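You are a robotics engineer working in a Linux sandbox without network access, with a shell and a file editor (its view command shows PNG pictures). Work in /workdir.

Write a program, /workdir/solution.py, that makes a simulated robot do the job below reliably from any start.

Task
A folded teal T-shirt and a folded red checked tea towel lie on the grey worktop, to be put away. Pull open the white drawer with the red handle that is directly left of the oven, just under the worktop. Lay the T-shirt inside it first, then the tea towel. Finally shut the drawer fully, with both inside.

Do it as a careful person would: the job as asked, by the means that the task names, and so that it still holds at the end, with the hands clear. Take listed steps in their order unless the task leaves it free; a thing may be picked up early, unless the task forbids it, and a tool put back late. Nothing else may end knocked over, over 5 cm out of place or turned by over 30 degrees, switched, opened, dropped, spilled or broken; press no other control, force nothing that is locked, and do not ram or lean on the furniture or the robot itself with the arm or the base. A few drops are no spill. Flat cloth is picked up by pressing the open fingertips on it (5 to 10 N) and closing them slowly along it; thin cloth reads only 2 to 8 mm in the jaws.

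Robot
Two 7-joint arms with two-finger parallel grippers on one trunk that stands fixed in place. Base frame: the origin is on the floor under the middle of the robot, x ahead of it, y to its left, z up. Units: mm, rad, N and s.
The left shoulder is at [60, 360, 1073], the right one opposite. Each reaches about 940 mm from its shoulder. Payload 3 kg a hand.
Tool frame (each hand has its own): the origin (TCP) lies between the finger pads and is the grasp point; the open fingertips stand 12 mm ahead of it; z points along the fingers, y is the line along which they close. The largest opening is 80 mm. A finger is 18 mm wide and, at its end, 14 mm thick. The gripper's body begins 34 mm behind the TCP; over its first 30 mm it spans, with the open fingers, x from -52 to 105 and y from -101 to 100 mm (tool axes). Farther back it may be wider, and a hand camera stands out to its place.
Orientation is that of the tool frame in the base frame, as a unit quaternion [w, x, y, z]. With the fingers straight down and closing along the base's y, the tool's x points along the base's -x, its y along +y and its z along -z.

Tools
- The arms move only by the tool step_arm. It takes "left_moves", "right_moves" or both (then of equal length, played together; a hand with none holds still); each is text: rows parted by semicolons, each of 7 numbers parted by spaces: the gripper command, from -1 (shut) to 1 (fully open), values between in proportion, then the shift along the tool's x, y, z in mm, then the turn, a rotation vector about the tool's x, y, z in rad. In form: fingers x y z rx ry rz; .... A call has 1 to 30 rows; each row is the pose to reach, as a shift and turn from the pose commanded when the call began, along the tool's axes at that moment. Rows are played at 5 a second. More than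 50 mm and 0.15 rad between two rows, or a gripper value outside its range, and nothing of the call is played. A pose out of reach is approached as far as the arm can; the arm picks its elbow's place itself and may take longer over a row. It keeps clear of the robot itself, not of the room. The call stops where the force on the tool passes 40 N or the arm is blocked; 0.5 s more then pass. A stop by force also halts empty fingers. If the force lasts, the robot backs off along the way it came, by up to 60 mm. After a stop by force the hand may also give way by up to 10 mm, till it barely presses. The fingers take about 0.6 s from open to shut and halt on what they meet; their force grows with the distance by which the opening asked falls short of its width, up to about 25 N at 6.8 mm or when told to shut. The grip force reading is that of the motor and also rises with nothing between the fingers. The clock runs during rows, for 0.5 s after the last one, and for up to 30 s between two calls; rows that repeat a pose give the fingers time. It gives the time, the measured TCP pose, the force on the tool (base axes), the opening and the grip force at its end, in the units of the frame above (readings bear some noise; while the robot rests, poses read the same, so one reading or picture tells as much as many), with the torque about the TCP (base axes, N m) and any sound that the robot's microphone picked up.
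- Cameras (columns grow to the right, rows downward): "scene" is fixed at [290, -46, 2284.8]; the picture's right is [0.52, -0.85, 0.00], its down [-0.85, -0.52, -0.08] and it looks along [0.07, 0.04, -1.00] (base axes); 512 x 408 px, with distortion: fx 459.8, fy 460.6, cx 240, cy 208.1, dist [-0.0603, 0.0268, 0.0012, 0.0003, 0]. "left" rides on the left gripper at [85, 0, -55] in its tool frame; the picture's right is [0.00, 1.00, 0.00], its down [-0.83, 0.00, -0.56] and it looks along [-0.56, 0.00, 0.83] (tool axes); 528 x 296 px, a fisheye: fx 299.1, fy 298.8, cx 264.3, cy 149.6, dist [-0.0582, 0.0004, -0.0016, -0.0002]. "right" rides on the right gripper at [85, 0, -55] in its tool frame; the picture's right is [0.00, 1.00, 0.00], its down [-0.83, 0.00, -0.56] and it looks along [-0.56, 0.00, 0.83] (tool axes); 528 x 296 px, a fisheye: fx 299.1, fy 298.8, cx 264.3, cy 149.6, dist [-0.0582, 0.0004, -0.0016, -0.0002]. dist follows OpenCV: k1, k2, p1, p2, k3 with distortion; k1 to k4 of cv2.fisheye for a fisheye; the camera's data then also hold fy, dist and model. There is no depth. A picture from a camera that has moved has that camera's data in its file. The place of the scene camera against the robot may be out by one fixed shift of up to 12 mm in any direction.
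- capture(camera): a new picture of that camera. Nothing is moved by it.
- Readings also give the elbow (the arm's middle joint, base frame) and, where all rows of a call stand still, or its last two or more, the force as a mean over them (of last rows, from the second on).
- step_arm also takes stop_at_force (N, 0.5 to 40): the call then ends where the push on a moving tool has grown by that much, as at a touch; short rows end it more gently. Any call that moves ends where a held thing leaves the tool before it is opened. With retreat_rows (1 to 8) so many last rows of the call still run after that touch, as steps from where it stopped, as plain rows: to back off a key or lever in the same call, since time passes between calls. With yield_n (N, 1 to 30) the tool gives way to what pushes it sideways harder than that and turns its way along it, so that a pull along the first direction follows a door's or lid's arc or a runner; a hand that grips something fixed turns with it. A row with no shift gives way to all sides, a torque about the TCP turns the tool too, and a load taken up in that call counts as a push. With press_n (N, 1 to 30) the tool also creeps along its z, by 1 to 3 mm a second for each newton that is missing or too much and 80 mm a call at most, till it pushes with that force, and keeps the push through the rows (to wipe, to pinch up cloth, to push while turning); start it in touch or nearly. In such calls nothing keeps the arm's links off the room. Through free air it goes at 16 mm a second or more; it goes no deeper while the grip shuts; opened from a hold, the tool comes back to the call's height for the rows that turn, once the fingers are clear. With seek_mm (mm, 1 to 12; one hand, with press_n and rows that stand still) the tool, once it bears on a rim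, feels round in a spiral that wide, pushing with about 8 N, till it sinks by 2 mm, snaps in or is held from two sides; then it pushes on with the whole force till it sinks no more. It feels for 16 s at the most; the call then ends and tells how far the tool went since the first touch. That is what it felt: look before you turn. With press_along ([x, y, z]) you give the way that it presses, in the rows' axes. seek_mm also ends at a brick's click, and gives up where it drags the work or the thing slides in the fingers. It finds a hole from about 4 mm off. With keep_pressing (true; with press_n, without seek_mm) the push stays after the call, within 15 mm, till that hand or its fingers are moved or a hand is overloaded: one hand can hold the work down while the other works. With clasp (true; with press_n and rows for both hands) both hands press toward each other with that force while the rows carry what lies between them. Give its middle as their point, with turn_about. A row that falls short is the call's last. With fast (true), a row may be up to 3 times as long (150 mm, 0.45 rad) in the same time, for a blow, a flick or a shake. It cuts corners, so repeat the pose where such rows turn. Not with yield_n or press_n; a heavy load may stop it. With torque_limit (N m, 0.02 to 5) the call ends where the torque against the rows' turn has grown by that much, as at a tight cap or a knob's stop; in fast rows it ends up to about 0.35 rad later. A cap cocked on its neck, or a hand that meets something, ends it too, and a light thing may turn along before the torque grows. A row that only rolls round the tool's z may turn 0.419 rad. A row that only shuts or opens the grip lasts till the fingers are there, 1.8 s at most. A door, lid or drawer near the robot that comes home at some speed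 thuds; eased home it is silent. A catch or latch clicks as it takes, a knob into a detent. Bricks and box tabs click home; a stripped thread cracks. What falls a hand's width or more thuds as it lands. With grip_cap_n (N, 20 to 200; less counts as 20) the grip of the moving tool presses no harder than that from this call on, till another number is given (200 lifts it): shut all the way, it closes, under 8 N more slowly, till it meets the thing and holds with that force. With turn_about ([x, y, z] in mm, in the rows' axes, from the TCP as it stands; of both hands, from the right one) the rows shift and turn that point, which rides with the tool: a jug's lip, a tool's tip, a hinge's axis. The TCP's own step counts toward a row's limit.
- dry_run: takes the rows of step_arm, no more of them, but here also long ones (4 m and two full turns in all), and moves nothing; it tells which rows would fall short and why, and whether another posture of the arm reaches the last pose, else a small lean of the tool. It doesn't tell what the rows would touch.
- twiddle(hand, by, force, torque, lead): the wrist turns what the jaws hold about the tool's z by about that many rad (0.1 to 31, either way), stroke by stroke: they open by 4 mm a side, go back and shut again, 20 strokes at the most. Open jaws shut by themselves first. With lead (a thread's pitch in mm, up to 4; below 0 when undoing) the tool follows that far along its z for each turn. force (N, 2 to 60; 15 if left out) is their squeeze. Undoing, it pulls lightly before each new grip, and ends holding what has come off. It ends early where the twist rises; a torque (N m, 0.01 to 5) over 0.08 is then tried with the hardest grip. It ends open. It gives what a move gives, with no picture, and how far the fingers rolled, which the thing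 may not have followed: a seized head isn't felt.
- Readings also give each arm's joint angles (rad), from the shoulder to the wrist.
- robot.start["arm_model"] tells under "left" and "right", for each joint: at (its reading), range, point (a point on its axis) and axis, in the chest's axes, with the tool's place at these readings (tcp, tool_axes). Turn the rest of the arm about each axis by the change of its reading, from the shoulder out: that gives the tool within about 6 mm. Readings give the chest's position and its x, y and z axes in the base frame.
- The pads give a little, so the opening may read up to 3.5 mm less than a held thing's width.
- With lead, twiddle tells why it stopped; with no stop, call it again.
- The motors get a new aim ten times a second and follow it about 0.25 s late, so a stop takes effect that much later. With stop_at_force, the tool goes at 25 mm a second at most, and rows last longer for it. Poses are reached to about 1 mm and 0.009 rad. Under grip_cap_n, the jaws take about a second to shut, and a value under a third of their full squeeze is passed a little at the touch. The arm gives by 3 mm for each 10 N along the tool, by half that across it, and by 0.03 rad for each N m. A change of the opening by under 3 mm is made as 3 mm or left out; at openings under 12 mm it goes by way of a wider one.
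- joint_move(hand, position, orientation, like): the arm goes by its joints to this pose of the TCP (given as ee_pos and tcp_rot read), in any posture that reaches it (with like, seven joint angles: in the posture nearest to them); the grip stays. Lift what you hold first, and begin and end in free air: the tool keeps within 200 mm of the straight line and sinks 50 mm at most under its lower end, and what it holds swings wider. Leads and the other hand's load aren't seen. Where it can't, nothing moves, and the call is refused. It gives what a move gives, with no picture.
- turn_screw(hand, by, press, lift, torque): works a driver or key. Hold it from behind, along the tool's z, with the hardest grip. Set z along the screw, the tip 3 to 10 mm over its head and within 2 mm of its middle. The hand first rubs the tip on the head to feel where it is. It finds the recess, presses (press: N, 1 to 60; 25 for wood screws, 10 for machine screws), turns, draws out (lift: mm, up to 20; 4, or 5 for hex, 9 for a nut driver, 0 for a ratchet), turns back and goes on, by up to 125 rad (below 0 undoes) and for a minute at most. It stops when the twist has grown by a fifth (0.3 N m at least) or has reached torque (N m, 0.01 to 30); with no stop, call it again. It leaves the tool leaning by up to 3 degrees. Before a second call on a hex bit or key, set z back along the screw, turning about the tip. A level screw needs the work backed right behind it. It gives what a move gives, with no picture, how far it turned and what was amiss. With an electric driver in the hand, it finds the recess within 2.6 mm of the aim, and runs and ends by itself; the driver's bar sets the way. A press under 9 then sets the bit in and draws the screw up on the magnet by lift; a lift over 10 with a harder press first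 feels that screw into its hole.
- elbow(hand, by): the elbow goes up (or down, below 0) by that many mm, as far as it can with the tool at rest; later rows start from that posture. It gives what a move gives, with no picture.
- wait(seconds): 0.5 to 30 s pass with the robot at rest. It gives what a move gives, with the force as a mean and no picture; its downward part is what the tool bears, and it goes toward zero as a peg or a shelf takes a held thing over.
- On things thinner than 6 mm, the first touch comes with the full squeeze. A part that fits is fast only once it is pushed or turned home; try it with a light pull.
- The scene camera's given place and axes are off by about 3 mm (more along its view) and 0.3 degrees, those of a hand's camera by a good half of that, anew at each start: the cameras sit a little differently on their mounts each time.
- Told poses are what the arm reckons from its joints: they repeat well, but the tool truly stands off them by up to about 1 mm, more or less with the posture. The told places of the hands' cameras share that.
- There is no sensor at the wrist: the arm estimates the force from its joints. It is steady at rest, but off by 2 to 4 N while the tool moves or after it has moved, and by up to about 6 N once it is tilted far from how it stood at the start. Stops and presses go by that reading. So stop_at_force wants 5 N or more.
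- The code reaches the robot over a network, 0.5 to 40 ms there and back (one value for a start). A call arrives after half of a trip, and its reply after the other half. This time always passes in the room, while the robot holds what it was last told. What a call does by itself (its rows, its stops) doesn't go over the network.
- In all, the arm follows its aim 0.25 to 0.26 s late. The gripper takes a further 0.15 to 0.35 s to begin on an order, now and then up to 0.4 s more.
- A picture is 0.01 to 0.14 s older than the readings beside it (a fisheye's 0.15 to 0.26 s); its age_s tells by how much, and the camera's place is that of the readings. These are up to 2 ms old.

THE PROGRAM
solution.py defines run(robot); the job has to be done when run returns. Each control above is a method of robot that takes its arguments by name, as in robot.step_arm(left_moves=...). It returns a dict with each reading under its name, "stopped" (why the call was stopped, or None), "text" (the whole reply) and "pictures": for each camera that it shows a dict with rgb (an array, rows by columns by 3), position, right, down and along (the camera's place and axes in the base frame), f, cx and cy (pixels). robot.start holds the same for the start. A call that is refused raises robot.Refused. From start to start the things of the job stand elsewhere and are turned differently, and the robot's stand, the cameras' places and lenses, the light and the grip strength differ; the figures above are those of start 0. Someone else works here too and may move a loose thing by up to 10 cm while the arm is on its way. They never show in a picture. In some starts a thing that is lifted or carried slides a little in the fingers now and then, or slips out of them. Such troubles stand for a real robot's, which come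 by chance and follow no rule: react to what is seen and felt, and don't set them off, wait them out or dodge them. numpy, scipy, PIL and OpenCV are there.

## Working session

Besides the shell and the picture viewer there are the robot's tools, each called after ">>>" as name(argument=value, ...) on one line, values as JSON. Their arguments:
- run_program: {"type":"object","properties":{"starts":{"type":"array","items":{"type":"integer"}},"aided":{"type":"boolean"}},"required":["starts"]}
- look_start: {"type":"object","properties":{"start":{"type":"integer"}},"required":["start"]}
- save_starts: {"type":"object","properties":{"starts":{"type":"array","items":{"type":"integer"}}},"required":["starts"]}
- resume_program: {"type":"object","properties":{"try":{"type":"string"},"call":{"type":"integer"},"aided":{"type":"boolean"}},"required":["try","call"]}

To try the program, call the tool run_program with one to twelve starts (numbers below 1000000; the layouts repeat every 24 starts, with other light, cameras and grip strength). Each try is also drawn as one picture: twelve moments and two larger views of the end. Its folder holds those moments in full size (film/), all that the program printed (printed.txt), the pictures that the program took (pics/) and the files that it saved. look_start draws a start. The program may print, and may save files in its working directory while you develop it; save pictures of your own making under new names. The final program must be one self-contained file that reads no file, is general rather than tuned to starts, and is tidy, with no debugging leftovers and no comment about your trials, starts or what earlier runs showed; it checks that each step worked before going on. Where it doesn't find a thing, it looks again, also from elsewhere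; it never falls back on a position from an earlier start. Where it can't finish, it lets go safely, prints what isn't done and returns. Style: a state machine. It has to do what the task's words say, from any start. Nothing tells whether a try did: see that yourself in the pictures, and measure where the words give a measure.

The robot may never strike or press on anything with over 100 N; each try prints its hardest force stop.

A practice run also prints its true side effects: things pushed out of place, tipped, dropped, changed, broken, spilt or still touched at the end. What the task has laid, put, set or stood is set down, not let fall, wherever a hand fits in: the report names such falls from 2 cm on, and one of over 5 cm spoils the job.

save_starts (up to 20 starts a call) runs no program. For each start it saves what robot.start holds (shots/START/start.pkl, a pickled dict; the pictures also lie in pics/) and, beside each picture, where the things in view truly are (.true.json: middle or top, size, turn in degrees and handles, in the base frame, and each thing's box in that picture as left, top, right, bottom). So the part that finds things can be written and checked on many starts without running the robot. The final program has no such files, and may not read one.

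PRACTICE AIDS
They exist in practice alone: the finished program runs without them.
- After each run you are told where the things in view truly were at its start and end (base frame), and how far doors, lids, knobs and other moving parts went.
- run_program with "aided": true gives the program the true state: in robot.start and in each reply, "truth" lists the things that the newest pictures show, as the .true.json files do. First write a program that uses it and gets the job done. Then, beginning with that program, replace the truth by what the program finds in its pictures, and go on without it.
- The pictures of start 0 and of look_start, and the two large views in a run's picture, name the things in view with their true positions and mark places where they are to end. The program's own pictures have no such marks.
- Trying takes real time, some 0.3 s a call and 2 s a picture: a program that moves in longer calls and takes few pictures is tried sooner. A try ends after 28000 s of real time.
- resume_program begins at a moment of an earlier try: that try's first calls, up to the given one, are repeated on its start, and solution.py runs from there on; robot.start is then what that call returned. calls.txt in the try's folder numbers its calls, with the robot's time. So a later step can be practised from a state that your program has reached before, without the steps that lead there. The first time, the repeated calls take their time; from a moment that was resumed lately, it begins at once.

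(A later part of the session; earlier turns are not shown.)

```bash
cd /workdir; ls dev; cat dev/p1.py
```

```text
base.py
cam.py
e1.py
e2.py
e3.py
e4.py
e5.py
e6.py
h0.png
harness.py
k2.py
kin.py
m0.png
m1.png
mont.py
mont2.py
p1.py
p2.py
s18.png
sheet.py
t.png
t1.png
tab.py
"""Put the folded T-shirt and the folded tea towel away in the drawer left of the oven.

The hand cameras find the drawer's handle and the worktop's edge. These fix the kitchen frame:
its origin is on the floor under the handle of the shut drawer, x points into the cabinet, y to
the left and z up. Each cloth is pinched at its near edge with both hands, so that it hangs flat
and stays folded, and is laid into the drawer from the back to the front.
Lengths are in mm, angles in degrees unless their name says otherwise.
"""
import itertools
from collections import namedtuple

import cv2
import numpy as np
from scipy.ndimage import gaussian_filter1d, map_coordinates
from scipy.optimize import least_squares
from scipy.spatial import cKDTree
from scipy.spatial.transform import Rotation
from scipy.stats import siegelslopes

HANDS = ("left", "right")
SIDE = {"left": 1, "right": -1}
OTHER = {"left": "right", "right": "left"}
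OPEN, SHUT = 1.0, -1.0

# The robot.
FINGERTIP = np.array([9.0, 14.0, 12.0])  # half width, thickness, reach beyond the TCP
HANDLE_STOP_X = 157                      # nearer than this, the drawer meets the robot's stand
MAX_ROWS = 30

# The drawer's build, from the middle of its bow handle.
BOW_SPAN, BOW_DEPTH, BOW_RADIUS = 48, 35, 5
FRONT_OUTER, FRONT_INNER, FRONT_TOP, FRONT_HALF_WIDTH = 37, 55, 56, 180
INNER_HALF_WIDTH, WALL, RIM, FLOOR = 145, 15, 31, -60
WORKTOP_UNDERSIDE, WORKTOP_THICKNESS, WORKTOP_DEPTH = 61, 20, 540
TRAVEL = 397

Pose = namedtuple("Pose", "place turn grip", defaults=(None, None, None))


# ---------------------------------------------------------------------------- geometry

def vec(*values):
    return np.array(values, float)


def about(axis, degrees):
    return Rotation.from_euler(axis, degrees, degrees=True).as_matrix()


def turn_between(start, end):
    return Rotation.from_matrix(end @ start.T).as_rotvec()


def facing(pitch=0, yaw=0):
    """Fingers down and pitched forward, closing sideways, the camera toward the robot."""
    return about("z", yaw) @ about("y", -pitch) @ np.diag([-1.0, 1.0, -1.0])


def edgewise(hand, lean=0, pitch=0, yaw=0):
    """Fingers closing fore and aft, the camera outward, the wrist leaning to its own side."""
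    side = SIDE[hand]
    return about("z", yaw) @ about("y", -pitch) @ about("x", -side * lean) @ facing(0, -90 * side)


def tip_drop(turn, opening):
    """How far the lowest corner of the fingertips lies under the TCP."""
    return float(np.abs(turn[2]) @ (FINGERTIP + vec(0, opening / 2, 0)))


def grid(xs, ys, zs):
    return np.stack(np.meshgrid(xs, ys, zs, indexing="ij"), -1).astype(float)


def pieces(mask, least):
    """The connected parts of a mask that have so many cells at least, the largest first."""
    count, labels, stats, _ = cv2.connectedComponentsWithStats(mask.astype(np.uint8))
    areas = stats[:, cv2.CC_STAT_AREA]
    return [labels == i for i in sorted(range(1, count), key=lambda i: -areas[i]) if areas[i] >= least]


def morph(mask, operation, size):
    kernel = cv2.getStructuringElement(cv2.MORPH_ELLIPSE, (size, size))
    return cv2.morphologyEx(mask.astype(np.uint8), operation, kernel) > 0


# ---------------------------------------------------------------------------- seeing

class View:
    """A hand camera's picture, with the camera's pose in the working frame."""

    def __init__(self, picture, arms, hand):
        self.picture = picture
        self.place = arms.to_frame(picture["position"])
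        self.axes = np.array([picture[k] for k in ("right", "down", "along")], float) @ arms.axes
        rgb = cv2.GaussianBlur(np.asarray(picture["rgb"], np.float32), (0, 0), 0.8)
        red, green, blue = rgb[..., 0], rgb[..., 1], rgb[..., 2]
        self.light = rgb.mean(2)
        self.colours = {
            "red": (red > 1.55 * np.maximum(green, blue)) & (red - np.maximum(green, blue) > 14),
            "teal": (np.minimum(green, blue) > 1.35 * red) & (np.minimum(green, blue) - red > 8),
        }
        self.clear = np.ones(self.light.shape, np.uint8)
        half = arms.width(hand) / 2
        for side in (1, -1):
            finger = grid([-13, 13], side * vec(half - 3, half + 28), [-36, 15]).reshape(-1, 3)
            outline, _ = self.project(arms.place(hand) + finger @ arms.turn(hand).T)
            cv2.fillConvexPoly(self.clear, cv2.convexHull(outline.astype(np.int32)), 0)

    def lens(self):
        p = self.picture
        matrix = np.array([[p["f"], 0, p["cx"]], [0, p.get("fy", p["f"]), p["cy"]], [0, 0, 1]], float)
        return matrix, np.array(p.get("dist", (0, 0, 0, 0)), float)[:4]

    def project(self, points):
        """The pixels of these points, and which of them lie in the picture."""
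        matrix, dist = self.lens()
        local = (points - self.place) @ self.axes.T
        radius = np.hypot(local[..., 0], local[..., 1]) + 1e-9
        angle = np.minimum(np.arctan2(radius, local[..., 2]), 1.5)
        bent = angle * (1 + sum(k * angle ** (2 * i + 2) for i, k in enumerate(dist)))
        pixels = local[..., :2] * (bent / radius)[..., None] * np.diag(matrix)[:2] + matrix[:2, 2]
        size = vec(*self.light.shape[::-1])
        return pixels, ((pixels >= 1) & (pixels <= size - 2)).all(-1)

    def ray(self, pixel):
        x, y = cv2.fisheye.undistortPoints(np.reshape(pixel, (1, 1, 2)).astype(float), *self.lens())[0, 0]
        direction = vec(x, y, 1) @ self.axes
        return direction / np.linalg.norm(direction)

    def sample(self, image, points):
        """The image's values at these points, and which of them the camera sees."""
        pixels, inside = self.project(points)
        where = np.moveaxis(pixels[..., ::-1], -1, 0)
        values = map_coordinates(image.astype(np.float32), where, order=1, mode="nearest")
        return values, inside & (map_coordinates(self.clear, where, order=0, mode="nearest") > 0)


def bow(middle, count=61):
    angle = np.linspace(-np.pi / 2, np.pi / 2, count)
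    return middle + np.c_[BOW_DEPTH * (1 - np.cos(angle)), BOW_SPAN * np.sin(angle), np.zeros(count)]


def fit_bow(views, blobs, guess):
    """Fit a level bow handle to one red blob in each view: its middle and the misfit in mm."""
    spots = [np.argwhere(blob)[::2, ::-1].astype(float) for blob in blobs]
    gaps = [cv2.distanceTransform((~blob).astype(np.uint8), cv2.DIST_L2, 3) for blob in blobs]

    def misfit(middle):
        parts = []
        for view, spot, gap in zip(views, spots, gaps):
            scale = np.linalg.norm(middle - view.place) / view.picture["f"]
            curve, _ = view.project(bow(middle, 161))
            parts.append(cKDTree(curve).query(spot)[0] * scale / np.sqrt(len(spot)))
            off, seen = view.sample(gap, bow(middle, 25)[2:-2])
            parts.append(off * seen * scale / np.sqrt(len(off)))
        return np.concatenate(parts)

    fit = least_squares(misfit, guess, diff_step=None, x_scale=10, max_nfev=30)
    return fit.x, float(np.sqrt(2 * fit.cost / len(views)))


def brightness(views, points):
    """The median brightness at these points, in the view that sees most of them."""
    values, seen = max((view.sample(view.light, points) for view in views), key=lambda s: s[1].sum())
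    return float(np.median(values[seen])) if seen.mean() > 0.3 else None


def beside_oven(view, handle):
    """Is this handle's front white, with the dark oven next to it on the right?"""
    heights = np.arange(-70, -29, 10)
    front = brightness([view], handle + grid([FRONT_OUTER], np.arange(-120, 121, 15), heights))
    oven = brightness([view], handle + grid([FRONT_OUTER], -FRONT_HALF_WIDTH - np.arange(25, 101, 15), heights))
    return front is not None and oven is not None and oven < 0.55 * front


def find_handle(views):
    """The middle of the level red handle left of the oven, from two views."""
    blobs = [[b for b in pieces(v.colours["red"], 60) if b.sum() < 4000] for v in views]
    rays = [[v.ray(np.argwhere(b).mean(0)[::-1]) for b in found] for v, found in zip(views, blobs)]
    candidates = []
    for (first, ray_a), (second, ray_b) in itertools.product(*map(zip, blobs, rays)):
        lengths = np.linalg.lstsq(np.c_[ray_a, -ray_b], views[1].place - views[0].place, rcond=None)[0]
        a, b = views[0].place + lengths[0] * ray_a, views[1].place + lengths[1] * ray_b
        if lengths.min() < 100 or lengths.max() > 800 or np.linalg.norm(a - b) > 18 or a[2] < 600:
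            continue
        middle, misfit = fit_bow(views, (first, second), (a + b) / 2 - vec(BOW_DEPTH / 3, 0, 0))
        if misfit < BOW_RADIUS and any(beside_oven(view, middle) for view in views):
            candidates.append(middle)
    return max(candidates, key=lambda middle: middle[2], default=None)


def find_worktop_edge(views, handle):
    """The line where the dark worktop hides the white fronts: its x at the handle, and its yaw."""
    xs, ys = np.arange(-70.0, 70.0), np.arange(-FRONT_HALF_WIDTH + 20, 500.0, 8)
    points = handle + grid(xs, ys, [WORKTOP_UNDERSIDE])[:, :, 0]
    lines = []
    for view in views:
        light, seen = view.sample(view.light, points)
        fall = gaussian_filter1d(light, 1.5, axis=0, order=1)
        row = np.clip(fall.argmin(0), 8, len(xs) - 9)
        column = np.arange(len(ys))
        good = seen[row - 8, column] & seen[row + 8, column] & (light[row + 8, column] < 0.6 * light[row - 8, column])
        if good.sum() >= 25:
            slope, offset = siegelslopes(xs[row][good], ys[good])
            good &= np.abs(xs[row] - offset - slope * ys) < 3
            if good.sum() >= 25:
                lines.append(np.polyfit(ys[good], xs[row][good], 1))
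    if not lines:
        return None
    slope, offset = np.mean(lines, 0)
    return offset, -np.degrees(np.arctan(slope))


def cloth_seen(views, colour, points):
    """Where on a grid of points all views that see a point show this colour, and what is seen."""
    agree, seen_any = np.ones(points.shape[:-1], bool), np.zeros(points.shape[:-1], bool)
    for view in views:
        share, seen = view.sample(view.cloth(colour), points)
        agree &= ~seen | (share > 0.5)
        seen_any |= seen
    return agree & seen_any, seen_any
```

```bash
cd /workdir; cat dev/p2.py; echo ------; cat dev/harness.py; echo ------; cat dev/e6.py
```

```text
# ---------------------------------------------------------------------------- moving

class Arms:
    """Both arms, moved and read in a working frame that stands upright on the floor."""

    def __init__(self, robot):
        self.robot = robot
        self.reading = dict(robot.start)
        self.origin, self.axes = np.zeros(3), np.eye(3)
        self.grip = {hand: OPEN for hand in HANDS}
        self.rest_joints = {hand: self.joints(hand) for hand in HANDS}

    def call(self, control, **arguments):
        reply = getattr(self.robot, control)(**arguments)
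        self.reading.update(reply)
        return reply

    def to_frame(self, point):
        return (np.asarray(point, float) - self.origin) @ self.axes

    def to_base(self, point):
        return self.origin + self.axes @ point

    def place(self, hand):
        return self.to_frame(self.reading[hand + "_ee_pos"])

    def turn(self, hand):
        return self.axes.T @ Rotation.from_quat(np.roll(self.reading[hand + "_tcp_rot"], -1)).as_matrix()

    def force(self, hand):
        return np.asarray(self.reading[hand + "_force"], float) @ self.axes

    def width(self, hand):
        return float(self.reading[hand + "_width"])

    def joints(self, hand):
        return [float(angle) for angle in self.reading[hand + "_joint angles"]]

    def look(self, hands=HANDS):
        return [View(self.call("capture", camera=hand)["pictures"][hand], self, hand) for hand in hands]

    def completed(self, hand, way):
        """The way from the hand's present pose on, with what a pose leaves out carried over."""
        poses = [Pose(self.place(hand), self.turn(hand), self.grip[hand])]
        for pose in way:
            poses.append(Pose(*(old if new is None else new for old, new in zip(poses[-1], pose))))
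        return poses

    def text(self, hand, rows):
        place, turn = self.place(hand), self.turn(hand)
        numbers = [np.r_[r.grip, (r.place - place) @ turn, turn_between(turn, r.turn) @ turn] for r in rows]
        return ";".join(" ".join(f"{n:.4f}" for n in row) for row in numbers)

    def is_at(self, hand, pose, within=10):
        return (np.linalg.norm(self.place(hand) - pose.place) < within
                and np.linalg.norm(turn_between(self.turn(hand), pose.turn)) < 0.1)

    def move(self, ways, pace=40, rest=0, **options):
        """Lead hands through their poses together, by `pace` mm a row; True if they got there."""
        ways = {hand: self.completed(hand, way) for hand, way in ways.items()}
        rows = {hand: [] for hand in ways}
        for legs in zip(*(zip(way, way[1:]) for way in ways.values())):
            turns = [turn_between(a.turn, b.turn) for a, b in legs]
            count = int(np.ceil(max([1e-6] + [np.linalg.norm(b.place - a.place) / pace for a, b in legs]
                                    + [np.linalg.norm(turn) / 0.11 for turn in turns])))
            for hand, (a, b), turn in zip(ways, legs, turns):
                rows[hand] += [Pose(a.place + s * (b.place - a.place),
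                                    Rotation.from_rotvec(s * turn).as_matrix() @ a.turn,
                                    a.grip + s * (b.grip - a.grip)) for s in np.arange(1, count + 1) / count]
        rows = {hand: row + row[-1:] * rest for hand, row in rows.items()}
        for first in range(0, len(next(iter(rows.values()))), MAX_ROWS):
            part = {hand: row[first:first + MAX_ROWS] for hand, row in rows.items()}
            moves = {hand + "_moves": self.text(hand, part[hand]) for hand in part}
            reply = self.call("step_arm", **moves, **options)
            self.grip.update({hand: part[hand][-1].grip for hand in part})
            if reply["stopped"] or not all(self.is_at(hand, part[hand][-1]) for hand in part):
                return False
        return True

    def swing(self, hand, pose, like=None):
        """Go to a pose in free air by the joints, in a posture like the given or the resting one."""
        turn = Rotation.from_matrix(self.axes @ pose.turn).as_quat()
        try:
            self.call("joint_move", hand=hand, position=self.to_base(pose.place).tolist(),
                      orientation=np.roll(turn, 1).tolist(), like=like or self.rest_joints[hand])
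        except self.robot.Refused:
            return False
        return self.is_at(hand, pose)
------


# ======== development harness (not part of the final program)
import json as _json, time as _time, pickle as _pickle
class _Spy:
    def __init__(s, robot):
        s._r = robot; s.start = robot.start; s.Refused = robot.Refused; s._n = 0; s._log = open("log.txt", "w"); s.truth = {}
        for t in robot.start.get("truth", []) or []: s.truth[t["name"]] = t
    def note(s, *a):
        print(*a, file=s._log, flush=True)
    def __getattr__(s, name):
        f = getattr(s._r, name)
        def call(**k):
            t0 = _time.time()
            try: rep = f(**k)
            except s.Refused as e:
                s.note("REFUSED", name, e); raise
            s._n += 1
            for t in rep.get("truth", []) or []: s.truth[t["name"]] = t
            if name == "capture":
                d = {a: b for a, b in rep.items() if a not in ("text",)}
                _pickle.dump(d, open("cap_%03d_%s.pkl" % (s._n, k["camera"]), "wb"))
            head = rep["text"].split("time_s")[0].strip().replace("\n", " | ")[:330]
            opts = {a: (len(b.split(";")) if a.endswith("_moves") else b) for a, b in k.items() if a not in ("like", "orientation", "position")}
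            s.note("#%d %s %s t=%s real=%.0f %s" % (s._n, name, opts, rep.get("time_s"), _time.time() - t0, head))
            if name not in ("capture", "dry_run"):
                for h in HANDS:
                    if h + "_moves" in k or k.get("hand") == h or name == "wait":
                        s.note("     %s p=%s F=%s w=%s g=%s q=%s" % (h[0], np.round(rep[h + "_ee_pos"]).astype(int), np.round(rep[h + "_force"]).astype(int), rep[h + "_width"], rep[h + "_gripper_force"], np.round(rep[h + "_joint angles"], 2)))
            elif name == "capture":
                I = lambda a: str(np.array(a).round().astype(int).tolist()).replace(" ", "")
                for t in rep.get("truth", []) or []:
                    if t["name"] in ("t-shirt", "tea towel"): s.note("     T", t["name"], I(t["centre"]), I(t["corners"]), "top", t["top_z"], "open", t["lies_open"], "own", I(t["own_corners"]))
            return rep
        return call
------
def run(robot):
    robot = _Spy(robot); a = Arms(robot)
    a.move({h: [Pose(np.r_[a.place(h)[:2], max(a.place(h)[2], 1060)])] for h in HANDS})
    a.move({"left": [Pose(vec(370, 160, 1100), facing(14))], "right": [Pose(vec(360, -160, 980), facing(26))]})
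    v = a.look(); H = find_handle(v)
    T = np.array(robot.truth["cooker side drawer"]["handles"][0])
    print("handle", None if H is None else (H - T).round(1), None if H is None else find_worktop_edge(v, H))
    a.move({h: [Pose(vec(T[0] - 10, T[1] + 80 + SIDE[h] * 190, 1200), facing(8))] for h in HANDS})
    a.look()
    for yc, half in [(T[1] + 261, 87), (T[1] - 100, 70)]:
        def W(x, half, z, lean, pitch): return {h: [Pose(vec(T[0] + x, yc + SIDE[h] * half, z), edgewise(h, lean, pitch))] for h in HANDS}
        print(a.move(W(20, 140, 1090, 8, 20))); a.look()
        print(a.move(W(88, half, 990, 20, 8))); a.look()
        for h in HANDS:
            for lean in (10, 15, 20, 25):
                r = robot.dry_run(**{h + "_moves": a.text(h, a.completed(h, W(88, half, 905, lean, 4)[h])[1:])})
                robot.note(h, lean, {k: v for k, v in r.items() if k in ("text", "stopped")} if lean == 10 else r["text"][:200], list(r) if lean == 10 else "")
        a.move(W(20, 140, 1090, 8, 20))
```

```bash
cd /workdir; cat dev/base.py; echo ------; cat dev/e5.py
```

```text
import time
import numpy as np, cv2
from scipy.spatial.transform import Rotation as Rot

VERB = False
HANDS = ("left", "right")
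SIDE = {"left": 1.0, "right": -1.0}

def frame(z, x):
    z = np.array(z, float); z /= np.linalg.norm(z)
    x = np.array(x, float); x -= z * (x @ z); x /= np.linalg.norm(x)
    return np.c_[x, np.cross(z, x), z]

def pitched(deg, side):
    p = np.radians(deg)
    return frame([np.cos(p), 0, -np.sin(p)], [0, side, 0])

def down(yaw=0, lean=0, lean_dir=0):
    R = Rot.from_euler("z", yaw, degrees=True).as_matrix() @ frame([0, 0, -1], [-1, 0, 0])
    d = np.radians(lean_dir)
    return Rot.from_rotvec(np.radians(lean) * np.array([np.sin(d), -np.cos(d), 0])).as_matrix() @ R

class Bot:
    def __init__(s, robot):
        s.r = robot; s.last = dict(robot.start); s.grip = {h: (1.0 if robot.start[h + "_width"] > 70 else robot.start[h + "_width"] / 40 - 1 if robot.start[h + "_gripper_force"] < 10 else -1.0) for h in HANDS}; s.n = 0
    def take(s, rep):
        s.last.update(rep); s.n += 1; return rep
    def pos(s, h): return np.array(s.last[h + "_ee_pos"], float)
    def rot(s, h):
        w, x, y, z = s.last[h + "_tcp_rot"]; return Rot.from_quat([x, y, z, w]).as_matrix()
    def force(s, h): return np.array(s.last[h + "_force"], float)
    def show(s, tag, hands=HANDS):
        for h in hands:
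            print(f"[{s.n}] {tag} t={s.last['time_s']} {h} p={s.pos(h).round().astype(int)} F={s.force(h).round().astype(int)} w={s.last[h+'_width']} g={s.last[h+'_gripper_force']} ")
    def move(s, ways, mm=35, rad=0.12, hold=0, **opt):
        """ways: hand -> list of (pos, rot, grip); lists of equal length"""
        cur = {h: (s.pos(h), s.rot(h), s.grip[h]) for h in ways}
        rows = {h: [] for h in ways}
        for i in range(len(next(iter(ways.values())))):
            nxt = {}
            for h in ways:
                w = list(ways[h][i]) + [None] * 3
                nxt[h] = tuple(cur[h][k] if w[k] is None else (np.array(w[k], float) if k < 2 else w[k]) for k in range(3))
            rv = {h: Rot.from_matrix(nxt[h][1] @ cur[h][1].T).as_rotvec() for h in ways}
            n = int(np.ceil(max(max(np.linalg.norm(nxt[h][0] - cur[h][0]) / mm, np.linalg.norm(rv[h]) / rad, 1e-6) for h in ways)))
            for k in range(1, n + 1):
                for h in ways:
                    a = k / n
                    rows[h].append((cur[h][0] + a * (nxt[h][0] - cur[h][0]), Rot.from_rotvec(a * rv[h]).as_matrix() @ cur[h][1], cur[h][2] + a * (nxt[h][2] - cur[h][2])))
            cur = nxt
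        for h in ways: rows[h] += [rows[h][-1]] * hold
        return s.play(rows, **opt)
    def play(s, rows, **opt):
        total = len(next(iter(rows.values())))
        for i in range(0, total, 30):
            args = {}
            for h in rows:
                p0, R0 = s.pos(h), s.rot(h)
                args[h + "_moves"] = ";".join(" ".join(f"{v:.4f}" for v in np.r_[g, R0.T @ (p - p0), Rot.from_matrix(R0.T @ R).as_rotvec()]) for p, R, g in rows[h][i:i + 30])
                s.grip[h] = rows[h][i:i + 30][-1][2]
            t0 = time.time(); ts = s.last["time_s"]
            rep = s.take(s.r.step_arm(**args, **opt))
            if VERB: print("   call", s.n, "real %.0f sim %.1f" % (time.time() - t0, rep["time_s"] - ts))
            for h in rows:
                e = np.linalg.norm(s.pos(h) - rows[h][i:i + 30][-1][0]); a = Rot.from_matrix(s.rot(h).T @ rows[h][i:i + 30][-1][1]).magnitude()
                if (e > 8 or a > 0.05) and not rep["stopped"] and not opt:
                    print("SHORT", h, round(e), round(a, 2), rep["text"][:200].split("time_s")[0]); return rep
            if rep["stopped"]:
                print("STOP", rep["stopped"][:70]); break
        return rep
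    def thing(s, name):
        for t in s.last.get("truth", []):
            if t["name"] == name: return t
    def open_drawer(b, H):
        b.move({"left": [((H[0] - 130, H[1] + 120, 1080),), ((H[0] - 130, H[1] + 120, 1000), pitched(70, 1)), (H + [-110, 0, 30], pitched(10, 1), 0.1)], "right": [((430, -400, 1100),)] * 3})
        b.move({"left": [(H + [-45, 0, 8],), (H + [2, 0, -1],)]}, mm=20)
        b.move({"left": [(None, None, -1)]}, hold=3)
        b.move({"left": [(H + [-110, 0, 0],), (H + [-220, 0, 0], pitched(45, 1)), ((max(155, H[0] - 398), H[1], H[2]), pitched(45, 1))]}, mm=20)
        b.move({"left": [(None, None, 0.0)]}, hold=2)
        p = b.pos("left")
        b.move({"left": [(p + [-30, 0, 30],), (p + [0, 0, 150],), ((400, 200, 1100), down(), 1)]})
    def snap(b, *cams):
        for c in cams: b.take(b.r.capture(camera=c))
    def cloth(b, tag):
        I = lambda a: str(np.array(a).round().astype(int).tolist()).replace(" ", "")
        for n in b.watch:
            t = b.thing(n)
            if t: print(tag, n, I(t["centre"]), "corners", I(t["corners"]), "top", t["top_z"], "open", t["lies_open"], "own", I(t["own_corners"]))
    watch = ["t-shirt"]

def two(h, a, p, yaw=0):
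    s = SIDE[h]
    return Rot.from_euler("xyz", [-s * a, -p, yaw], degrees=True).as_matrix() @ down(-90 * s)

def open_drawer(b, H):
    h = "left" if H[1] < 0 else "right"; o = "right" if h == "left" else "left"; s = SIDE[h]
    b.move({h: [((H[0] - 130, H[1] + s * 150, 1080),), ((H[0] - 130, H[1] + s * 120, 1000), pitched(70, s)), (H + [-110, 0, 30], pitched(10, s), 0.1)], o: [((430, -s * 400, 1100),)] * 3}, mm=45, rad=0.14)
    b.move({h: [(H + [-45, 0, 8],), (H + [2, 0, -1],)]}, mm=20)
    b.move({h: [(None, None, -1)]}, hold=1)
    b.move({h: [(H + [-110, 0, 0],), (H + [-220, 0, 0], pitched(45, s)), ((max(155, H[0] - 398), H[1], H[2]), pitched(45, s))]}, mm=20)
    b.show("open", [h])
    p = b.pos(h)
    b.move({h: [(None, None, 0.0)]})
    b.move({h: [(p + [-30, 0, 30],), (p + [0, 0, 150],), ((400, s * 200, 1100), two(h, 10, 0), 1)]}, mm=45, rad=0.14)
    return h, p

def close_drawer(b, h, p, H):
    o = "right" if h == "left" else "left"; s = SIDE[h]
    b.move({h: [(p + [60, s * 50, 220], pitched(60, s), 0.1), (p + [-20, 0, 120], pitched(45, s)), (p + [-30, 0, 30],), (p,)], o: [((430, -s * 400, 1100),)] * 4}, mm=35)
    b.move({h: [(None, None, -1)]}, hold=1)
    b.show("regrip", [h])
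    b.move({h: [(H + [-220, 0, 0],), (H + [-110, 0, 0], pitched(10, s)), (H + [-20, 0, 0],)]}, mm=20)
    b.show("push", [h])
    b.move({h: [(H + [6, 0, 0],)]}, mm=4, stop_at_force=20)
    b.show("shut", [h])
    b.move({h: [(None, None, 0.1)]})
    b.move({h: [(H + [-80, 0, 15],), (H + [-130, 0, 150], pitched(50, s))]})
------
def run(robot):
    b = Bot(robot); t0 = time.time()
    T = {t["name"]: t for t in robot.start["truth"]}
    H = np.array(T["cooker side drawer"]["handles"][0])
    var = {(523, -80): ((22, 8), (25, 3)), (523, -130): ((32, 8), (35, 2)), (623, 20): ((15, 8), (15, 5)), (573, 70): ((25, 4), (55, 0))}[(H[0], H[1])]
    dh, p = open_drawer(b, H)
    xf = p[0] + 55; xe = H[0] - 3
    for name, (inset, pitch), yc, half, thick, L, floor in [("t-shirt", var[0], H[1] + 261, 80, 18, 370, 749), ("tea towel", var[1], H[1] - 100, 72, 8, 340, 780)]:
        b.watch = [name]
        x = H[0] + 65 + inset
        def W(x, y, z, a, p, g=None): return {h: (np.array([x, y + SIDE[h] * half, z]), two(h, a, p), g) for h in HANDS}
        def go(*ws, **k): return b.move({h: [w[h] for w in ws] for h in HANDS}, **k)
        go(W(x - 60, yc, 1050, 18, pitch, 1), mm=45, rad=0.14)
        go(W(x, yc, 902 + thick + 14, 18, pitch), mm=30)
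        b.show("above")
        b.move({h: [(None,)] for h in HANDS}, hold=8, press_n=8)
        b.show("press")
        b.move({h: [(None, None, g) for g in np.linspace(1, -1, 6)[1:]] for h in HANDS}, hold=1, press_n=8)
        b.show("closed"); b.snap("left")
        go(W(x + 10, yc, 1050, 20, 25), W(x + 10, yc, 890 + L + 40, 20, 50), mm=35)
        b.show("lift"); b.snap("scene"); b.cloth("lift")
        go(W(xe + 60, H[1], 890 + L + 40, 18, 45), W(xe - 35, H[1], 890 + L + 40, 15, 35), W(xe - 35, H[1], floor + L, 12, 20), mm=30)
        b.snap("scene"); b.cloth("touch")
        go(W(xe - 55, H[1], floor + L - 70, 10, 10), W(xf + 50, H[1], 840, 4, -10), mm=25)
        b.show("down"); b.snap("scene"); b.cloth("down")
        b.move({h: [(None, None, 0.3)] for h in HANDS})
        go(W(xf + 70, H[1], 950, 6, -5), mm=45)
        b.move({h: [((370, H[1] + SIDE[h] * 230, 1080), two(h, 10, 0))] for h in HANDS}, mm=45)
        b.snap("scene", "left", "right"); b.cloth("end")
    close_drawer(b, dh, p, H)
    print("real", time.time() - t0)
```

```bash
cd /workdir; ls runs/008_start1; cut -c1-420 runs/008_start1/log.txt; cat dev/cam.py; cat dev/sheet.py
```

```text
calls.txt
cap_003_left.pkl
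cap_004_right.pkl
cap_006_left.pkl
cap_007_right.pkl
cap_009_left.pkl
cap_010_right.pkl
cap_012_left.pkl
cap_013_right.pkl
cap_024_left.pkl
cap_025_right.pkl
cap_027_left.pkl
cap_028_right.pkl
film
film.png
log.txt
pics
printed.txt
solution.py
#1 step_arm {'left_moves': 2, 'right_moves': 2} t=0.9 real=1 
     l p=[ 469  278 1060] F=[ 1  1 -1] w=80.0 g=0.0 q=[ 0.12 -0.38  0.07  2.5   0.03  1.02  0.17]
     r p=[ 521 -134 1060] F=[0 0 0] w=80.0 g=0.0 q=[ 0.37 -0.09  0.09  2.2   0.01  1.03  0.45]
#2 step_arm {'left_moves': 5, 'right_moves': 5} t=2.8 real=2 
     l p=[ 370  159 1099] F=[ 1 -1 -1] w=80.0 g=0.0 q=[ 0.28 -0.74  0.33  2.7   0.11  0.95  0.49]
     r p=[ 360 -160  979] F=[1 0 1] w=80.0 g=0.1 q=[ 0.34 -0.61  0.36  3.02 -0.22  0.35  0.87]
#3 capture {'camera': 'left'} t=None real=1 taken
     T t-shirt [788,332,903] [[640,191,916],[978,186,892],[978,476,892],[638,470,916]] top 946.0 open 0.28 own [[974,287,898],[976,376,898],[824,266,903],[835,396,899]]
     T tea towel [800,-29,893] [[638,-146,891],[965,-146,891],[964,82,892],[633,86,891]] top 906.0 open 0.27 own [[633,86,891],[635,81,893],[642,82,894],[646,82,896]]
#4 capture {'camera': 'right'} t=None real=1 taken
     T t-shirt [788,332,903] [[640,191,916],[978,186,892],[978,476,892],[638,470,916]] top 946.0 open 0.28 own [[974,287,898],[976,376,898],[824,266,903],[835,396,899]]
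     T tea towel [800,-29,893] [[638,-146,891],[965,-146,891],[964,82,892],[633,86,891]] top 906.0 open 0.27 own [[633,86,891],[635,81,893],[642,82,894],[646,82,896]]
#5 step_arm {'left_moves': 9, 'right_moves': 9} t=6.3 real=5 
     l p=[ 564  340 1200] F=[0 1 0] w=80.0 g=0.0 q=[ 0.07 -0.27 -0.02  2.07 -0.02  1.2   0.05]
     r p=[ 563  -41 1201] F=[0 2 0] w=80.0 g=0.1 q=[ 0.35  0.03  0.24  1.73 -0.08  1.26  0.61]
#6 capture {'camera': 'left'} t=None real=1 taken
     T t-shirt [788,332,903] [[640,191,916],[978,186,892],[978,476,892],[638,470,916]] top 946.0 open 0.28 own [[974,287,898],[976,376,898],[824,266,903],[835,396,899]]
     T tea towel [800,-29,893] [[638,-146,891],[965,-146,891],[964,82,892],[633,86,891]] top 906.0 open 0.27 own [[633,86,891],[635,81,893],[642,82,894],[646,82,896]]
#7 capture {'camera': 'right'} t=None real=1 taken
     T t-shirt [788,332,903] [[640,191,916],[978,186,892],[978,476,892],[638,470,916]] top 946.0 open 0.28 own [[974,287,898],[976,376,898],[824,266,903],[835,396,899]]
     T tea towel [800,-29,893] [[638,-146,891],[965,-146,891],[964,82,892],[633,86,891]] top 906.0 open 0.27 own [[633,86,891],[635,81,893],[642,82,894],[646,82,896]]
#8 step_arm {'left_moves': 15, 'right_moves': 15} t=9.9 real=5 
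     l p=[ 593  471 1090] F=[ 0 -1 -1] w=80.0 g=0.2 q=[ 0.23 -0.18 -0.47  2.3   0.22  0.71 -1.98]
     r p=[ 592  191 1090] F=[1 1 0] w=80.0 g=0.0 q=[ 0.51  0.55  0.42  1.4  -0.47  0.94 -0.53]
#9 capture {'camera': 'left'} t=None real=1 taken
     T t-shirt [788,332,903] [[640,191,916],[978,186,892],[978,476,892],[638,470,916]] top 946.0 open 0.28 own [[974,287,898],[976,376,898],[824,266,903],[835,396,899]]
     T tea towel [800,-29,893] [[638,-146,891],[965,-146,891],[964,82,892],[633,86,891]] top 906.0 open 0.27 own [[633,86,891],[635,81,893],[642,82,894],[646,82,896]]
#10 capture {'camera': 'right'} t=None real=1 taken
     T t-shirt [788,332,903] [[640,191,916],[978,186,892],[978,476,892],[638,470,916]] top 946.0 open 0.28 own [[974,287,898],[976,376,898],[824,266,903],[835,396,899]]
     T tea towel [800,-29,893] [[638,-146,891],[965,-146,891],[964,82,892],[633,86,891]] top 906.0 open 0.27 own [[633,86,891],[635,81,893],[642,82,894],[646,82,896]]
#11 step_arm {'left_moves': 4, 'right_moves': 4} t=12.1 real=3 
     l p=[661 418 991] F=[1 0 0] w=80.0 g=0.1 q=[ 0.24  0.25 -0.44  2.01  0.61  0.93 -2.15]
     r p=[661 244 990] F=[0 1 1] w=80.0 g=0.0 q=[ 0.52  1.03  0.5   0.88 -0.3   0.96 -0.75]
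#12 capture {'camera': 'left'} t=None real=1 taken
     T t-shirt [788,332,903] [[640,191,916],[978,186,892],[978,476,892],[638,470,916]] top 946.0 open 0.28 own [[974,287,898],[976,376,898],[824,266,903],[835,396,899]]
     T tea towel [800,-29,893] [[638,-146,891],[965,-146,891],[964,82,892],[633,86,891]] top 906.0 open 0.27 own [[633,86,891],[635,81,893],[642,82,894],[646,82,896]]
#13 capture {'camera': 'right'} t=None real=1 taken
     T t-shirt [788,332,903] [[640,191,916],[978,186,892],[978,476,892],[638,470,916]] top 946.0 open 0.28 own [[974,287,898],[976,376,898],[824,266,903],[835,396,899]]
     T tea towel [800,-29,893] [[638,-146,891],[965,-146,891],[964,82,892],[633,86,891]] top 906.0 open 0.27 own [[633,86,891],[635,81,893],[642,82,894],[646,82,896]]
#14 dry_run {'left_moves': 1} t=None real=0 every row is in reach
left 10 {'stopped': None, 'text': 'every row is in reach'} ['stopped', 'text', 'every row is in reach', 'truth', 'pictures']
#15 dry_run {'left_moves': 1} t=None real=0 every row is in reach
left 15 every row is in reach 
#16 dry_run {'left_moves': 1} t=None real=0 every row is in reach
left 20 every row is in reach 
#17 dry_run {'left_moves': 1} t=None real=0 every row is in reach
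left 25 every row is in reach 
#18 dry_run {'right_moves': 1} t=None real=0 right hand would fall short: row 1 (row 1: the arm is stretched; short by 29.0 mm and 0.07 rad; no clear posture reaches the last pose from here; it does with the tool turned by [0.367, -0.367, -0.035] rad about the base axes)
right 10 {'stopped': None, 'text': 'right hand would fall short: row 1 (row 1: the arm is stretched; short by 29.0 mm and 0.07 rad; no clear posture reaches the last pose from here; it does with the tool turned by [0.367, -0.367, -0.035] rad about the base axes)'} ['stopped', 'text', 'right hand would fall short', 'truth', 'pictures']
#19 dry_run {'right_moves': 1} t=None real=0 every row is in reach
right 15 every row is in reach 
#20 dry_run {'right_moves': 1} t=None real=0 every row is in reach
right 20 every row is in reach 
#21 dry_run {'right_moves': 1} t=None real=0 every row is in reach
right 25 every row is in reach 
#22 step_arm {'left_moves': 4, 'right_moves': 4} t=14.4 real=3 
     l p=[ 594  471 1089] F=[ 1 -1  2] w=80.0 g=0.1 q=[ 0.23 -0.18 -0.47  2.3   0.21  0.7  -1.98]
     r p=[ 594  192 1090] F=[1 1 0] w=80.0 g=0.0 q=[ 0.52  0.55  0.41  1.39 -0.46  0.94 -0.54]
#23 step_arm {'left_moves': 10, 'right_moves': 10} t=17.6 real=4 
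     l p=[ 593  110 1092] F=[0 0 0] w=80.0 g=0.0 q=[ 0.43 -0.05  0.01  2.2  -0.02  0.62 -1.14]
     r p=[ 592 -168 1090] F=[0 1 0] w=80.0 g=0.0 q=[ 0.07 -0.13  0.27  2.29  0.09  0.6  -1.31]
#24 capture {'camera': 'left'} t=None real=1 taken
     T t-shirt [788,332,903] [[640,191,916],[978,186,892],[978,476,892],[638,470,916]] top 946.0 open 0.28 own [[974,287,898],[976,376,898],[824,266,903],[835,396,899]]
     T tea towel [800,-29,893] [[638,-146,891],[965,-146,891],[964,82,892],[633,86,891]] top 906.0 open 0.27 own [[633,86,891],[635,81,893],[642,82,894],[646,82,896]]
#25 capture {'camera': 'right'} t=None real=1 taken
     T t-shirt [788,332,903] [[640,191,916],[978,186,892],[978,476,892],[638,470,916]] top 946.0 open 0.28 own [[974,287,898],[976,376,898],[824,266,903],[835,396,899]]
     T tea towel [800,-29,893] [[638,-146,891],[965,-146,891],[964,82,892],[633,86,891]] top 906.0 open 0.27 own [[633,86,891],[635,81,893],[642,82,894],[646,82,896]]
#26 step_arm {'left_moves': 4, 'right_moves': 4} t=20.0 real=3 
     l p=[660  40 990] F=[ 1  0 -1] w=80.0 g=0.2 q=[ 0.41  0.36  0.05  1.88  0.39  0.66 -1.43]
     r p=[ 661 -102  990] F=[1 1 1] w=80.0 g=0.1 q=[ 0.08  0.31  0.3   1.97  0.31  0.64 -1.47]
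#27 capture {'camera': 'left'} t=None real=1 taken
     T t-shirt [788,332,903] [[640,191,916],[978,186,892],[978,476,892],[638,470,916]] top 946.0 open 0.28 own [[974,287,898],[976,376,898],[824,266,903],[835,396,899]]
     T tea towel [800,-29,893] [[638,-146,891],[965,-146,891],[964,82,892],[633,86,891]] top 906.0 open 0.27 own [[633,86,891],[635,81,893],[642,82,894],[646,82,896]]
#28 capture {'camera': 'right'} t=None real=1 taken
     T t-shirt [788,332,903] [[640,191,916],[978,186,892],[978,476,892],[638,470,916]] top 946.0 open 0.28 own [[974,287,898],[976,376,898],[824,266,903],[835,396,899]]
     T tea towel [800,-29,893] [[638,-146,891],[965,-146,891],[964,82,892],[633,86,891]] top 906.0 open 0.27 own [[633,86,891],[635,81,893],[642,82,894],[646,82,896]]
#29 dry_run {'left_moves': 1} t=None real=0 every row is in reach
left 10 {'stopped': None, 'text': 'every row is in reach'} ['stopped', 'text', 'every row is in reach', 'truth', 'pictures']
#30 dry_run {'left_moves': 1} t=None real=0 every row is in reach
left 15 every row is in reach 
#31 dry_run {'left_moves': 1} t=None real=0 every row is in reach
left 20 every row is in reach 
#32 dry_run {'left_moves': 1} t=None real=0 every row is in reach
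left 25 every row is in reach 
#33 dry_run {'right_moves': 1} t=None real=0 every row is in reach
right 10 {'stopped': None, 'text': 'every row is in reach'} ['stopped', 'text', 'every row is in reach', 'truth', 'pictures']
#34 dry_run {'right_moves': 1} t=None real=0 every row is in reach
right 15 every row is in reach 
#35 dry_run {'right_moves': 1} t=None real=0 every row is in reach
right 20 every row is in reach 
#36 dry_run {'right_moves': 1} t=None real=0 every row is in reach
right 25 every row is in reach 
#37 step_arm {'left_moves': 4, 'right_moves': 4} t=22.3 real=3 
     l p=[ 594  109 1089] F=[1 0 1] w=80.0 g=0.0 q=[ 0.48 -0.05 -0.04  2.2  -0.03  0.61 -1.14]
     r p=[ 593 -170 1090] F=[0 1 0] w=80.0 g=0.1 q=[ 0.08 -0.12  0.26  2.28  0.09  0.61 -1.33]
import numpy as np,cv2,pickle,json
def project(p,P):
    P=np.asarray(P,float)-np.asarray(p['position'])
    x=P@np.asarray(p['right']);y=P@np.asarray(p['down']);z=P@np.asarray(p['along'])
    k=p.get('dist')
    if p.get('model')=='fisheye':
        r=np.hypot(x,y)+1e-9;th=np.arctan2(r,z);t2=th*th
        td=th*(1+k[0]*t2+k[1]*t2**2+k[2]*t2**3+k[3]*t2**4)
        a=x/r*td;b=y/r*td;ok=th<1.4
    else:
        zz=np.maximum(z,1e-3);a=x/zz;b=y/zz;r2=a*a+b*b;ok=(z>0)&(r2<1.5)
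        if k is not None:
            g=1+k[0]*r2+k[1]*r2**2+k[4]*r2**3
            a,b=a*g+2*k[2]*a*b+k[3]*(r2+2*a*a),b*g+k[2]*(r2+2*b*b)+2*k[3]*a*b
    u=p['f']*a+p['cx'];v=p.get('fy',p['f'])*b+p['cy']
    return np.where(ok,u,-1e4),np.where(ok,v,-1e4)
def ortho(p,z,xr,yr,s=1.0,grid=100):
    xs=np.arange(xr[1],xr[0],-s);ys=np.arange(yr[1],yr[0],-s)
    X,Y=np.meshgrid(xs,ys,indexing='ij')
    u,v=project(p,np.stack([X,Y,np.full_like(X,z)],-1))
    im=cv2.remap(np.ascontiguousarray(p['rgb'][:,:,::-1]),u.astype('f4'),v.astype('f4'),cv2.INTER_CUBIC)
    if grid:
        for x in range(int(np.ceil(xr[0]/grid))*grid,int(xr[1]),grid):
            r=int((xr[1]-x)/s);im[min(r,len(im)-1),::4]=(0,255,255);cv2.putText(im,str(x),(0,r),0,0.4,(0,255,255))
        for y in range(int(np.ceil(yr[0]/grid))*grid,int(yr[1]),grid):
            c=int((yr[1]-y)/s);im[::4,min(c,im.shape[1]-1)]=(0,255,255);cv2.putText(im,str(y),(c,12),0,0.4,(0,255,255))
    return im
def front(p,x,yr,zr,s=1.0,grid=50):
    zs=np.arange(zr[1],zr[0],-s);ys=np.arange(yr[1],yr[0],-s)
    Z,Y=np.meshgrid(zs,ys,indexing='ij')
    u,v=project(p,np.stack([np.full_like(Z,x),Y,Z],-1))
    im=cv2.remap(np.ascontiguousarray(p['rgb'][:,:,::-1]),u.astype('f4'),v.astype('f4'),cv2.INTER_CUBIC)
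    if grid:
        for z in range(int(np.ceil(zr[0]/grid))*grid,int(zr[1]),grid):
            r=int((zr[1]-z)/s);im[min(r,len(im)-1),::4]=(0,255,0);cv2.putText(im,str(z),(0,r),0,0.4,(0,255,0))
        for y in range(int(np.ceil(yr[0]/grid))*grid,int(yr[1]),grid):
            c=int((yr[1]-y)/s);im[::4,min(c,im.shape[1]-1)]=(0,255,0);cv2.putText(im,str(y),(c,12),0,0.4,(0,255,0))
    return im
def shot(i): return pickle.load(open(f'/workdir/shots/{i}/start.pkl','rb'))
def loadpic(path):
    p=json.load(open(path[:-4]+'.json'));p['rgb']=cv2.imread(path)[:,:,::-1];return p
import sys,glob,cv2,numpy as np,os
d=sorted(glob.glob('/workdir/runs/*'))[-1] if len(sys.argv)<2 or sys.argv[1]=='-' else glob.glob('/workdir/runs/'+sys.argv[1]+'*')[0]
fs=[f for f in sorted(glob.glob(d+'/pics/*.png')) if not os.path.basename(f).startswith('000')]
if len(sys.argv)>2: fs=[fs[i] for i in eval(sys.argv[2])] if sys.argv[2][0]=='[' else eval('fs['+sys.argv[2]+']')
n=int(sys.argv[3]) if len(sys.argv)>3 else 3
ims=[]
for f in fs:
    im=cv2.imread(f)
    if im.mean()<70: im=(255*(im/255.)**0.7).astype('u1')
    c=np.zeros((408,528,3),'u1');c[:im.shape[0],:im.shape[1]]=im[:408,:528];cv2.putText(c,os.path.basename(f)[:-4],(5,20),0,0.6,(0,255,255),2);ims.append((c,im.shape[0]))
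while len(ims)%n: ims.append((ims[0][0]*0,0))
cv2.imwrite('/workdir/dev/t.png',np.vstack([np.hstack([c[:max(h for _,h in ims[i:i+n])] for c,_ in ims[i:i+n]]) for i in range(0,len(ims),n)]));print(d,len(fs))
```

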